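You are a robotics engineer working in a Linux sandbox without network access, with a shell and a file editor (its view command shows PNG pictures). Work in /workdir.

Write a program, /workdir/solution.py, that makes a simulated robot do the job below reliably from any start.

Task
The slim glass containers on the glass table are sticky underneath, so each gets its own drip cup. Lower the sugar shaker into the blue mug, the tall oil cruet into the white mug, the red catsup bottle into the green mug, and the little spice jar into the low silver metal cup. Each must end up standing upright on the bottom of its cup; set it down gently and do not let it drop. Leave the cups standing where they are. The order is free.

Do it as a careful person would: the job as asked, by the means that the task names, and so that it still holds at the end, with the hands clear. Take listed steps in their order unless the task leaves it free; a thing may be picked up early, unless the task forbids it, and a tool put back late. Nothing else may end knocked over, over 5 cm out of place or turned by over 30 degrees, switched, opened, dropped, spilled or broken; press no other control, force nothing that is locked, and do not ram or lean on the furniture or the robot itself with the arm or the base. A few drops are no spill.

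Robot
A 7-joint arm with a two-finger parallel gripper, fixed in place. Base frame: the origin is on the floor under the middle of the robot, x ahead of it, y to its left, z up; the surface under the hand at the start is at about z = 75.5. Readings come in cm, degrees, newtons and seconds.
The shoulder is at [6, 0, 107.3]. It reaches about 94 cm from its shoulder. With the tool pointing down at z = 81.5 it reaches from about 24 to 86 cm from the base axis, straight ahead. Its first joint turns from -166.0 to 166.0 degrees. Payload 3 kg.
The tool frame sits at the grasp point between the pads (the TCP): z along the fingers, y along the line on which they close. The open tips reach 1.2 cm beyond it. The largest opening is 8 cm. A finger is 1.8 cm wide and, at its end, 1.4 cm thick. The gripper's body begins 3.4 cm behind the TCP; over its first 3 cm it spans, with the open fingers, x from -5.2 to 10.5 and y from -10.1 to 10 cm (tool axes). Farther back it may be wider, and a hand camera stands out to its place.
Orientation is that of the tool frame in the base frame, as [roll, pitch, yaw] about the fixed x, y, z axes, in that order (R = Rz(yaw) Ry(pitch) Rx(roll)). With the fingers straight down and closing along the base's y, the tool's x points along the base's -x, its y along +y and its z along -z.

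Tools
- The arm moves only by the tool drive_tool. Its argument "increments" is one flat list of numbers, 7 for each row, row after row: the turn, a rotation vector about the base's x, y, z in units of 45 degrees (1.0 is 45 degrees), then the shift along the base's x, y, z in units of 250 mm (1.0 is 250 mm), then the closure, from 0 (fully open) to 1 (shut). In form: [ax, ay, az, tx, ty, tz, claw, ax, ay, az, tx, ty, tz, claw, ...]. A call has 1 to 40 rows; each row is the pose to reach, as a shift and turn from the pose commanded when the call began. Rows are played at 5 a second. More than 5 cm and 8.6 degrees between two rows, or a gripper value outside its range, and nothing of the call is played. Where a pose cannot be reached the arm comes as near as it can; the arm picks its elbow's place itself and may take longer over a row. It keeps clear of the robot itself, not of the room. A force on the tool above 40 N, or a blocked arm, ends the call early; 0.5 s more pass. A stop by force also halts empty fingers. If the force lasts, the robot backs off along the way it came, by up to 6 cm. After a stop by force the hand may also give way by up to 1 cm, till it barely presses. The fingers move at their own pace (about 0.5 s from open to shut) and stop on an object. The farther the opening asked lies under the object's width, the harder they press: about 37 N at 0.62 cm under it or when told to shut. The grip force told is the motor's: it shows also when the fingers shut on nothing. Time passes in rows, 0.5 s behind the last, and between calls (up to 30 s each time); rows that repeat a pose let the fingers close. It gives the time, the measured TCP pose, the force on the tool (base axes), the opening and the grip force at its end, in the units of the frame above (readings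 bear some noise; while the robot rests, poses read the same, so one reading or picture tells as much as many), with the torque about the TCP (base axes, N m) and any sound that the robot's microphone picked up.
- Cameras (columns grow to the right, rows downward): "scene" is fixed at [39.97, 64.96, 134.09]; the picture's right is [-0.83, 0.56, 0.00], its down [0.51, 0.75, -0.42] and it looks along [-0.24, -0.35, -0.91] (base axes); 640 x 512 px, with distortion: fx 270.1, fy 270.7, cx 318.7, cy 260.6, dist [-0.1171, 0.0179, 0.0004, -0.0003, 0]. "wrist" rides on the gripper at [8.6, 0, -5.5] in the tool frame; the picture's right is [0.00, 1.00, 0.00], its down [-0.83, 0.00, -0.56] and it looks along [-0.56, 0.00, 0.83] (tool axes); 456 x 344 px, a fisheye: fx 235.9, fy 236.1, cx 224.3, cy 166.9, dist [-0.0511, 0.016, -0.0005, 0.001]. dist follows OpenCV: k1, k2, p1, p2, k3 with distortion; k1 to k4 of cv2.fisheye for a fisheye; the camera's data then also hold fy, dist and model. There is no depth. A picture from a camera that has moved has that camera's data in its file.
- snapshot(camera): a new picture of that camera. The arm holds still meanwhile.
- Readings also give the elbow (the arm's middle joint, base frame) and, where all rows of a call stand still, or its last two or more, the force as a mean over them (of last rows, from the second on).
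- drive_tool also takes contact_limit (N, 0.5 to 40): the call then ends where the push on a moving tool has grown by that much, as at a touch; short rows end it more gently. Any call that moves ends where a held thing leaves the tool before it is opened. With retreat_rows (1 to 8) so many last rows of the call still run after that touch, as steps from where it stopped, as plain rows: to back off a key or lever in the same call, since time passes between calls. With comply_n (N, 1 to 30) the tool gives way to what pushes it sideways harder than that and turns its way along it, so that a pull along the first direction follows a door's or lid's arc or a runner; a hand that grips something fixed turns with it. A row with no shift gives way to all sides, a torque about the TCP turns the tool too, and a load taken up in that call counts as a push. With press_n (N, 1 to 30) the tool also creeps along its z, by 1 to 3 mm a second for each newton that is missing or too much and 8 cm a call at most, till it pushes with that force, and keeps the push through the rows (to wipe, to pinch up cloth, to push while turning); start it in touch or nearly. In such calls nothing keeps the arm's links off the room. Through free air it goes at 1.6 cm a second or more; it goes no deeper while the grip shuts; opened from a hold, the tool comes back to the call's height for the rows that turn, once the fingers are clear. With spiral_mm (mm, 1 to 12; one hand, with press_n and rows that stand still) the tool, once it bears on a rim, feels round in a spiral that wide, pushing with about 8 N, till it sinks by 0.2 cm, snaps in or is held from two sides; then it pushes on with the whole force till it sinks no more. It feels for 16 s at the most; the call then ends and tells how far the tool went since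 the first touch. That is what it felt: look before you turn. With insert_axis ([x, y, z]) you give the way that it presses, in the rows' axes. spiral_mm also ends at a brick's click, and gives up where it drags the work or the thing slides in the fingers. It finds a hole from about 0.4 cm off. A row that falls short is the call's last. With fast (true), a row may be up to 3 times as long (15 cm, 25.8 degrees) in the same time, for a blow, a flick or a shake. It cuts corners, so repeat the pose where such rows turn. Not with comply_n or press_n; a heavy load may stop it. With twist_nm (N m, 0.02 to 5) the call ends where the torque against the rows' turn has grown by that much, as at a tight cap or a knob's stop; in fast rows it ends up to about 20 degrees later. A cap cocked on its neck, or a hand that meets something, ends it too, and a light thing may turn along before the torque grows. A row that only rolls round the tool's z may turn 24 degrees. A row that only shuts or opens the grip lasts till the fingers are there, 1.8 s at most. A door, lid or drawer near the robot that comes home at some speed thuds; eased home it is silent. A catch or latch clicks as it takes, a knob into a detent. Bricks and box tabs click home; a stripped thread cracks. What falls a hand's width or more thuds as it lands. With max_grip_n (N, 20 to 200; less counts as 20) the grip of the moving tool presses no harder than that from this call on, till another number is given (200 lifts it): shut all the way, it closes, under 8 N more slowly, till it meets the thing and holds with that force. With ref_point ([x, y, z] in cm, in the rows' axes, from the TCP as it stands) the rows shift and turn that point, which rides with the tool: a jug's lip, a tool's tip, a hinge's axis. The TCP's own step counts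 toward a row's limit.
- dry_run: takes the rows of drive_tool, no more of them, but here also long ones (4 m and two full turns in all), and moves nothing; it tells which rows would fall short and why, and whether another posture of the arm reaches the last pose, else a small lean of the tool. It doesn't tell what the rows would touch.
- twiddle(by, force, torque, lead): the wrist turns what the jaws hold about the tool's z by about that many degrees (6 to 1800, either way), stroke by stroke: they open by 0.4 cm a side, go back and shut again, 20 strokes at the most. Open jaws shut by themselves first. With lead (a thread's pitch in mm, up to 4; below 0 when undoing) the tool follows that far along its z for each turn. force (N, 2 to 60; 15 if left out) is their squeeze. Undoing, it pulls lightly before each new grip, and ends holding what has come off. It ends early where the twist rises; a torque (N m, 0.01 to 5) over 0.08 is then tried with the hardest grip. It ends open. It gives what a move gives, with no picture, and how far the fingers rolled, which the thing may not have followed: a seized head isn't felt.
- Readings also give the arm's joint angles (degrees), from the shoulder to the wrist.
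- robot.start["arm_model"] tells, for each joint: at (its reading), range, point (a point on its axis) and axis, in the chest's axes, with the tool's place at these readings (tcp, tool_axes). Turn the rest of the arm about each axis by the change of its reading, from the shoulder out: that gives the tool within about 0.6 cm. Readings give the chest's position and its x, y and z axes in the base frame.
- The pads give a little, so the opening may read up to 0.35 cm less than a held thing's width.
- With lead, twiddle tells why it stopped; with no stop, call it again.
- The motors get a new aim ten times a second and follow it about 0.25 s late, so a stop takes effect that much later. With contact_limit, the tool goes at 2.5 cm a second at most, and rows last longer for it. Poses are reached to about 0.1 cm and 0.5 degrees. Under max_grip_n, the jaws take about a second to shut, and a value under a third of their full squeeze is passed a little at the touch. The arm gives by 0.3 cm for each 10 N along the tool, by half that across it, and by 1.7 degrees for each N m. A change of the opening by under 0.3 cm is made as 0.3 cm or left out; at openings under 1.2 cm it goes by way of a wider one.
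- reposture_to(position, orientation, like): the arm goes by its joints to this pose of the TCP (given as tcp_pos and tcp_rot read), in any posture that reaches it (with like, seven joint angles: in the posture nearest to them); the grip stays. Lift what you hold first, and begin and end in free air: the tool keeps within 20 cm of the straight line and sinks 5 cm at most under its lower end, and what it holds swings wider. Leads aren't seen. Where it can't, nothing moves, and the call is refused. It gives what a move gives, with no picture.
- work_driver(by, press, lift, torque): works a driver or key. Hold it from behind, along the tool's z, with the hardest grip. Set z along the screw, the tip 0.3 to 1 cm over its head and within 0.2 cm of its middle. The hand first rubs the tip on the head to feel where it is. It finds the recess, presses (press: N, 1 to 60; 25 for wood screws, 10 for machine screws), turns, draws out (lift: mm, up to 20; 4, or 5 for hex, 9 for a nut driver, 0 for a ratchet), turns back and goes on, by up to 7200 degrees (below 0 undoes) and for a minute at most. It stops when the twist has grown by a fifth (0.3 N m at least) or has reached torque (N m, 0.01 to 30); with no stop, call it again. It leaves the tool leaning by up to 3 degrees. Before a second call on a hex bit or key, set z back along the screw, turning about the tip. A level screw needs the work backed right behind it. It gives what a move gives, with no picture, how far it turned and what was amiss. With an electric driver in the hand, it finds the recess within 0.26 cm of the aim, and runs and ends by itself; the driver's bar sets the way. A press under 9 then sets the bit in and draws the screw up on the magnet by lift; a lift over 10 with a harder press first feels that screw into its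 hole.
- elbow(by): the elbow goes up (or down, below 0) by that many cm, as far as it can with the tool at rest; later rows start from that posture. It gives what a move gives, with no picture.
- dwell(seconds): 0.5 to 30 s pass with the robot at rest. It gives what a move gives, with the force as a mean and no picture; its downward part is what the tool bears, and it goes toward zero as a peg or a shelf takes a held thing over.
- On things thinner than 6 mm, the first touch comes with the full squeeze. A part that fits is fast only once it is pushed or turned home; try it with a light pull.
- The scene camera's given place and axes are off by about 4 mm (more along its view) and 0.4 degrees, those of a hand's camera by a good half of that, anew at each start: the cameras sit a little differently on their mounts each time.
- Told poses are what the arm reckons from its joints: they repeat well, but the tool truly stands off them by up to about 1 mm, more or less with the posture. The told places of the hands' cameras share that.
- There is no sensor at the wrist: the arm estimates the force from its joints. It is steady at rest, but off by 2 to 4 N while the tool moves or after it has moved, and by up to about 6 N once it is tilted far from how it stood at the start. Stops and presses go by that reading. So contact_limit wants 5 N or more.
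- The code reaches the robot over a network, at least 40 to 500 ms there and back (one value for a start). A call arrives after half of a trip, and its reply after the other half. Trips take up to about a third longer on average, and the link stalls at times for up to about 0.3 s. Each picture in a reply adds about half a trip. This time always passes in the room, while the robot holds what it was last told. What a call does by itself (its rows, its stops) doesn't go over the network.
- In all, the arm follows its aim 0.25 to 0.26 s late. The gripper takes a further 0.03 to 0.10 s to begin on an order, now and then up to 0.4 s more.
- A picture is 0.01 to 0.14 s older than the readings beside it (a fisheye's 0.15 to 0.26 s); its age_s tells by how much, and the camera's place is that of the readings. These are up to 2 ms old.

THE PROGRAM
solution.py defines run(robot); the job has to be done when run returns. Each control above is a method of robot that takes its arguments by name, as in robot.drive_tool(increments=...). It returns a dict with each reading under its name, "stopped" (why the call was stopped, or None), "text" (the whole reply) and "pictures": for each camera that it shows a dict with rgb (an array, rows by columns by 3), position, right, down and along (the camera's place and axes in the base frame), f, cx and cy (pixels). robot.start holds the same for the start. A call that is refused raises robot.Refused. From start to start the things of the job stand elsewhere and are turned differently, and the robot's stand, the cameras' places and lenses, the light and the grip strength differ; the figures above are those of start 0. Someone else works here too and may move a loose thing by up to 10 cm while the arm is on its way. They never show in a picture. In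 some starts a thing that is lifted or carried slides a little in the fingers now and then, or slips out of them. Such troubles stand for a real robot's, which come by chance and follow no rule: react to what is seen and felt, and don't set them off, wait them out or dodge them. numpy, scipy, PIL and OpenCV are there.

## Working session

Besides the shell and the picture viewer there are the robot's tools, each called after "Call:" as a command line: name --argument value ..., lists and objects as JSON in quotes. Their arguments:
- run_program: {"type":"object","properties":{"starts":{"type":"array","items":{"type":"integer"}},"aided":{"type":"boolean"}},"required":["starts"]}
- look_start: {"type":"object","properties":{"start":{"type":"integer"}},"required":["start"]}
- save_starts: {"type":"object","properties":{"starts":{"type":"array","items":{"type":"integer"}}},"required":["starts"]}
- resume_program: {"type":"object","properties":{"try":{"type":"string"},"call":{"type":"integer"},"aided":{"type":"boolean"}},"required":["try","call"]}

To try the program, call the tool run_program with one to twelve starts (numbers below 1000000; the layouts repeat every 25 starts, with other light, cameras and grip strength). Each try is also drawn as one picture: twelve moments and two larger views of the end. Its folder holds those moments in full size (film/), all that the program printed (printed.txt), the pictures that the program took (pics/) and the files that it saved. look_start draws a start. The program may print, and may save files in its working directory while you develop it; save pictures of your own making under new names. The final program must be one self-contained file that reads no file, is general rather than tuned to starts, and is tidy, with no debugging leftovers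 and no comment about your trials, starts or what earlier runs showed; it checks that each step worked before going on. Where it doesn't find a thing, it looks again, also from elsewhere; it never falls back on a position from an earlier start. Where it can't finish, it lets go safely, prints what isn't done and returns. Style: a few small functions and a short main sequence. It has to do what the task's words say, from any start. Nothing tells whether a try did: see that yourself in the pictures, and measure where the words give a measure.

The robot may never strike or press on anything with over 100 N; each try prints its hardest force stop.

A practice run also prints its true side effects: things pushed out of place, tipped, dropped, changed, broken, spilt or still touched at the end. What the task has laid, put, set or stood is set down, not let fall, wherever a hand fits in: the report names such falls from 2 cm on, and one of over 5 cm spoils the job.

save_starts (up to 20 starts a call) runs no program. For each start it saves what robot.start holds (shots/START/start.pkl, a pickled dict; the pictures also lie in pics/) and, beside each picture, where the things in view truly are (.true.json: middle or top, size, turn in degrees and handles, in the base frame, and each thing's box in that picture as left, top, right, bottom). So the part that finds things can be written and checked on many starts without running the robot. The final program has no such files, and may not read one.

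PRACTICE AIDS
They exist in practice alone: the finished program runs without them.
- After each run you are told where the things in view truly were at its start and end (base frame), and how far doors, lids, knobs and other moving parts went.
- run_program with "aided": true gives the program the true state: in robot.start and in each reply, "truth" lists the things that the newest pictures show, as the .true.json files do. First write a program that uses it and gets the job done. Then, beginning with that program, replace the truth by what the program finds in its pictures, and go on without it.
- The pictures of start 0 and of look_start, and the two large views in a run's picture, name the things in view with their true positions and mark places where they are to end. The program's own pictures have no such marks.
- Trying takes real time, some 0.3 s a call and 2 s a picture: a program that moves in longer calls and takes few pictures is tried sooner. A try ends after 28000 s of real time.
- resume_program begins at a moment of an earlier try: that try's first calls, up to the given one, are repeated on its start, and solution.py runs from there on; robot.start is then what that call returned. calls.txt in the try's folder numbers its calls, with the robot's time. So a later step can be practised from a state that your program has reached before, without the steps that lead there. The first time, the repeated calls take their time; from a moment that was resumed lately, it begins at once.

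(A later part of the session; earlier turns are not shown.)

View /workdir/runs/028_start568048/film.png

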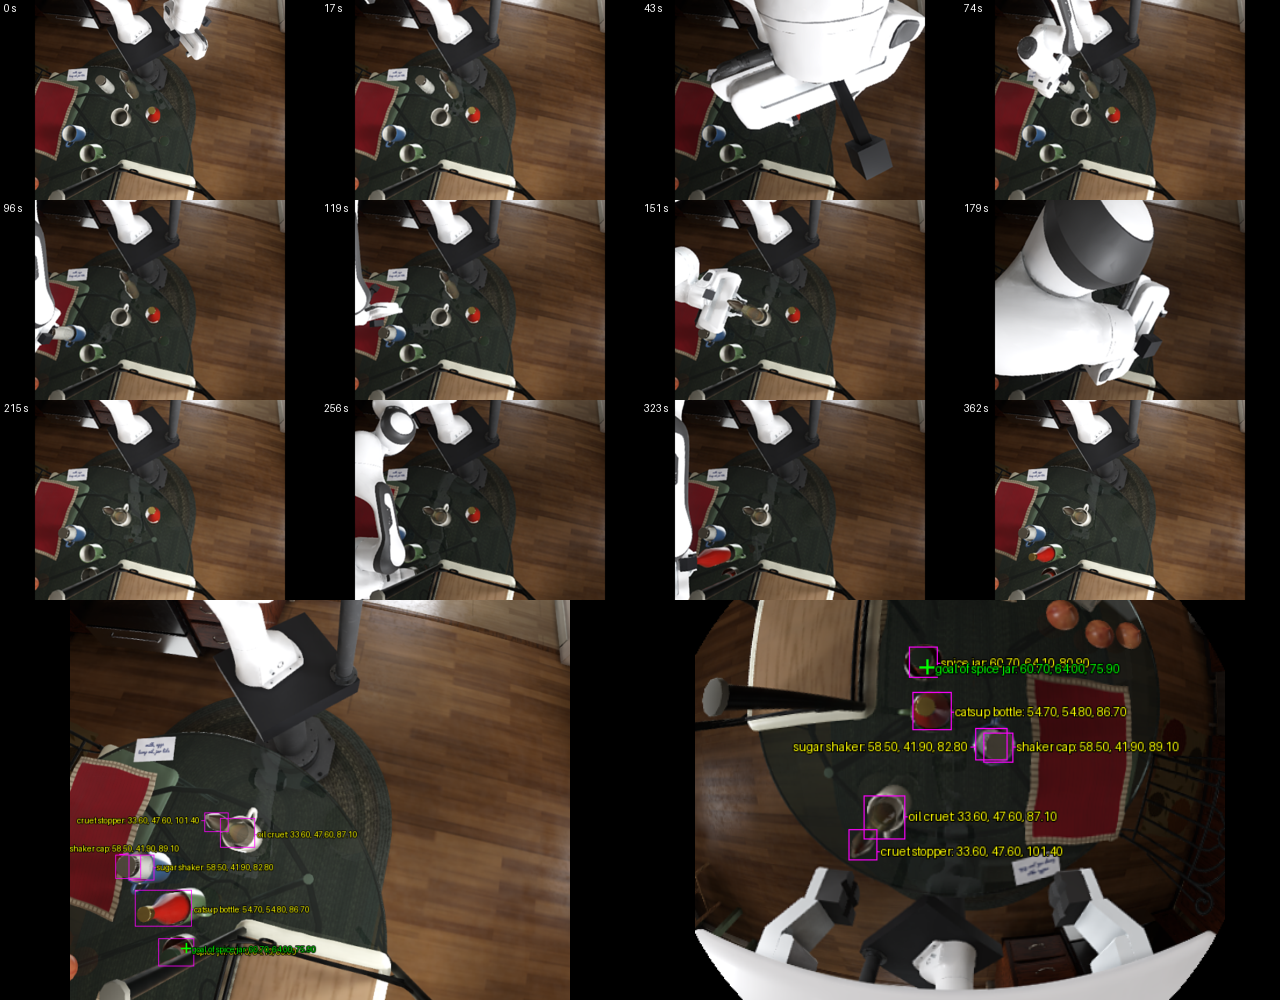

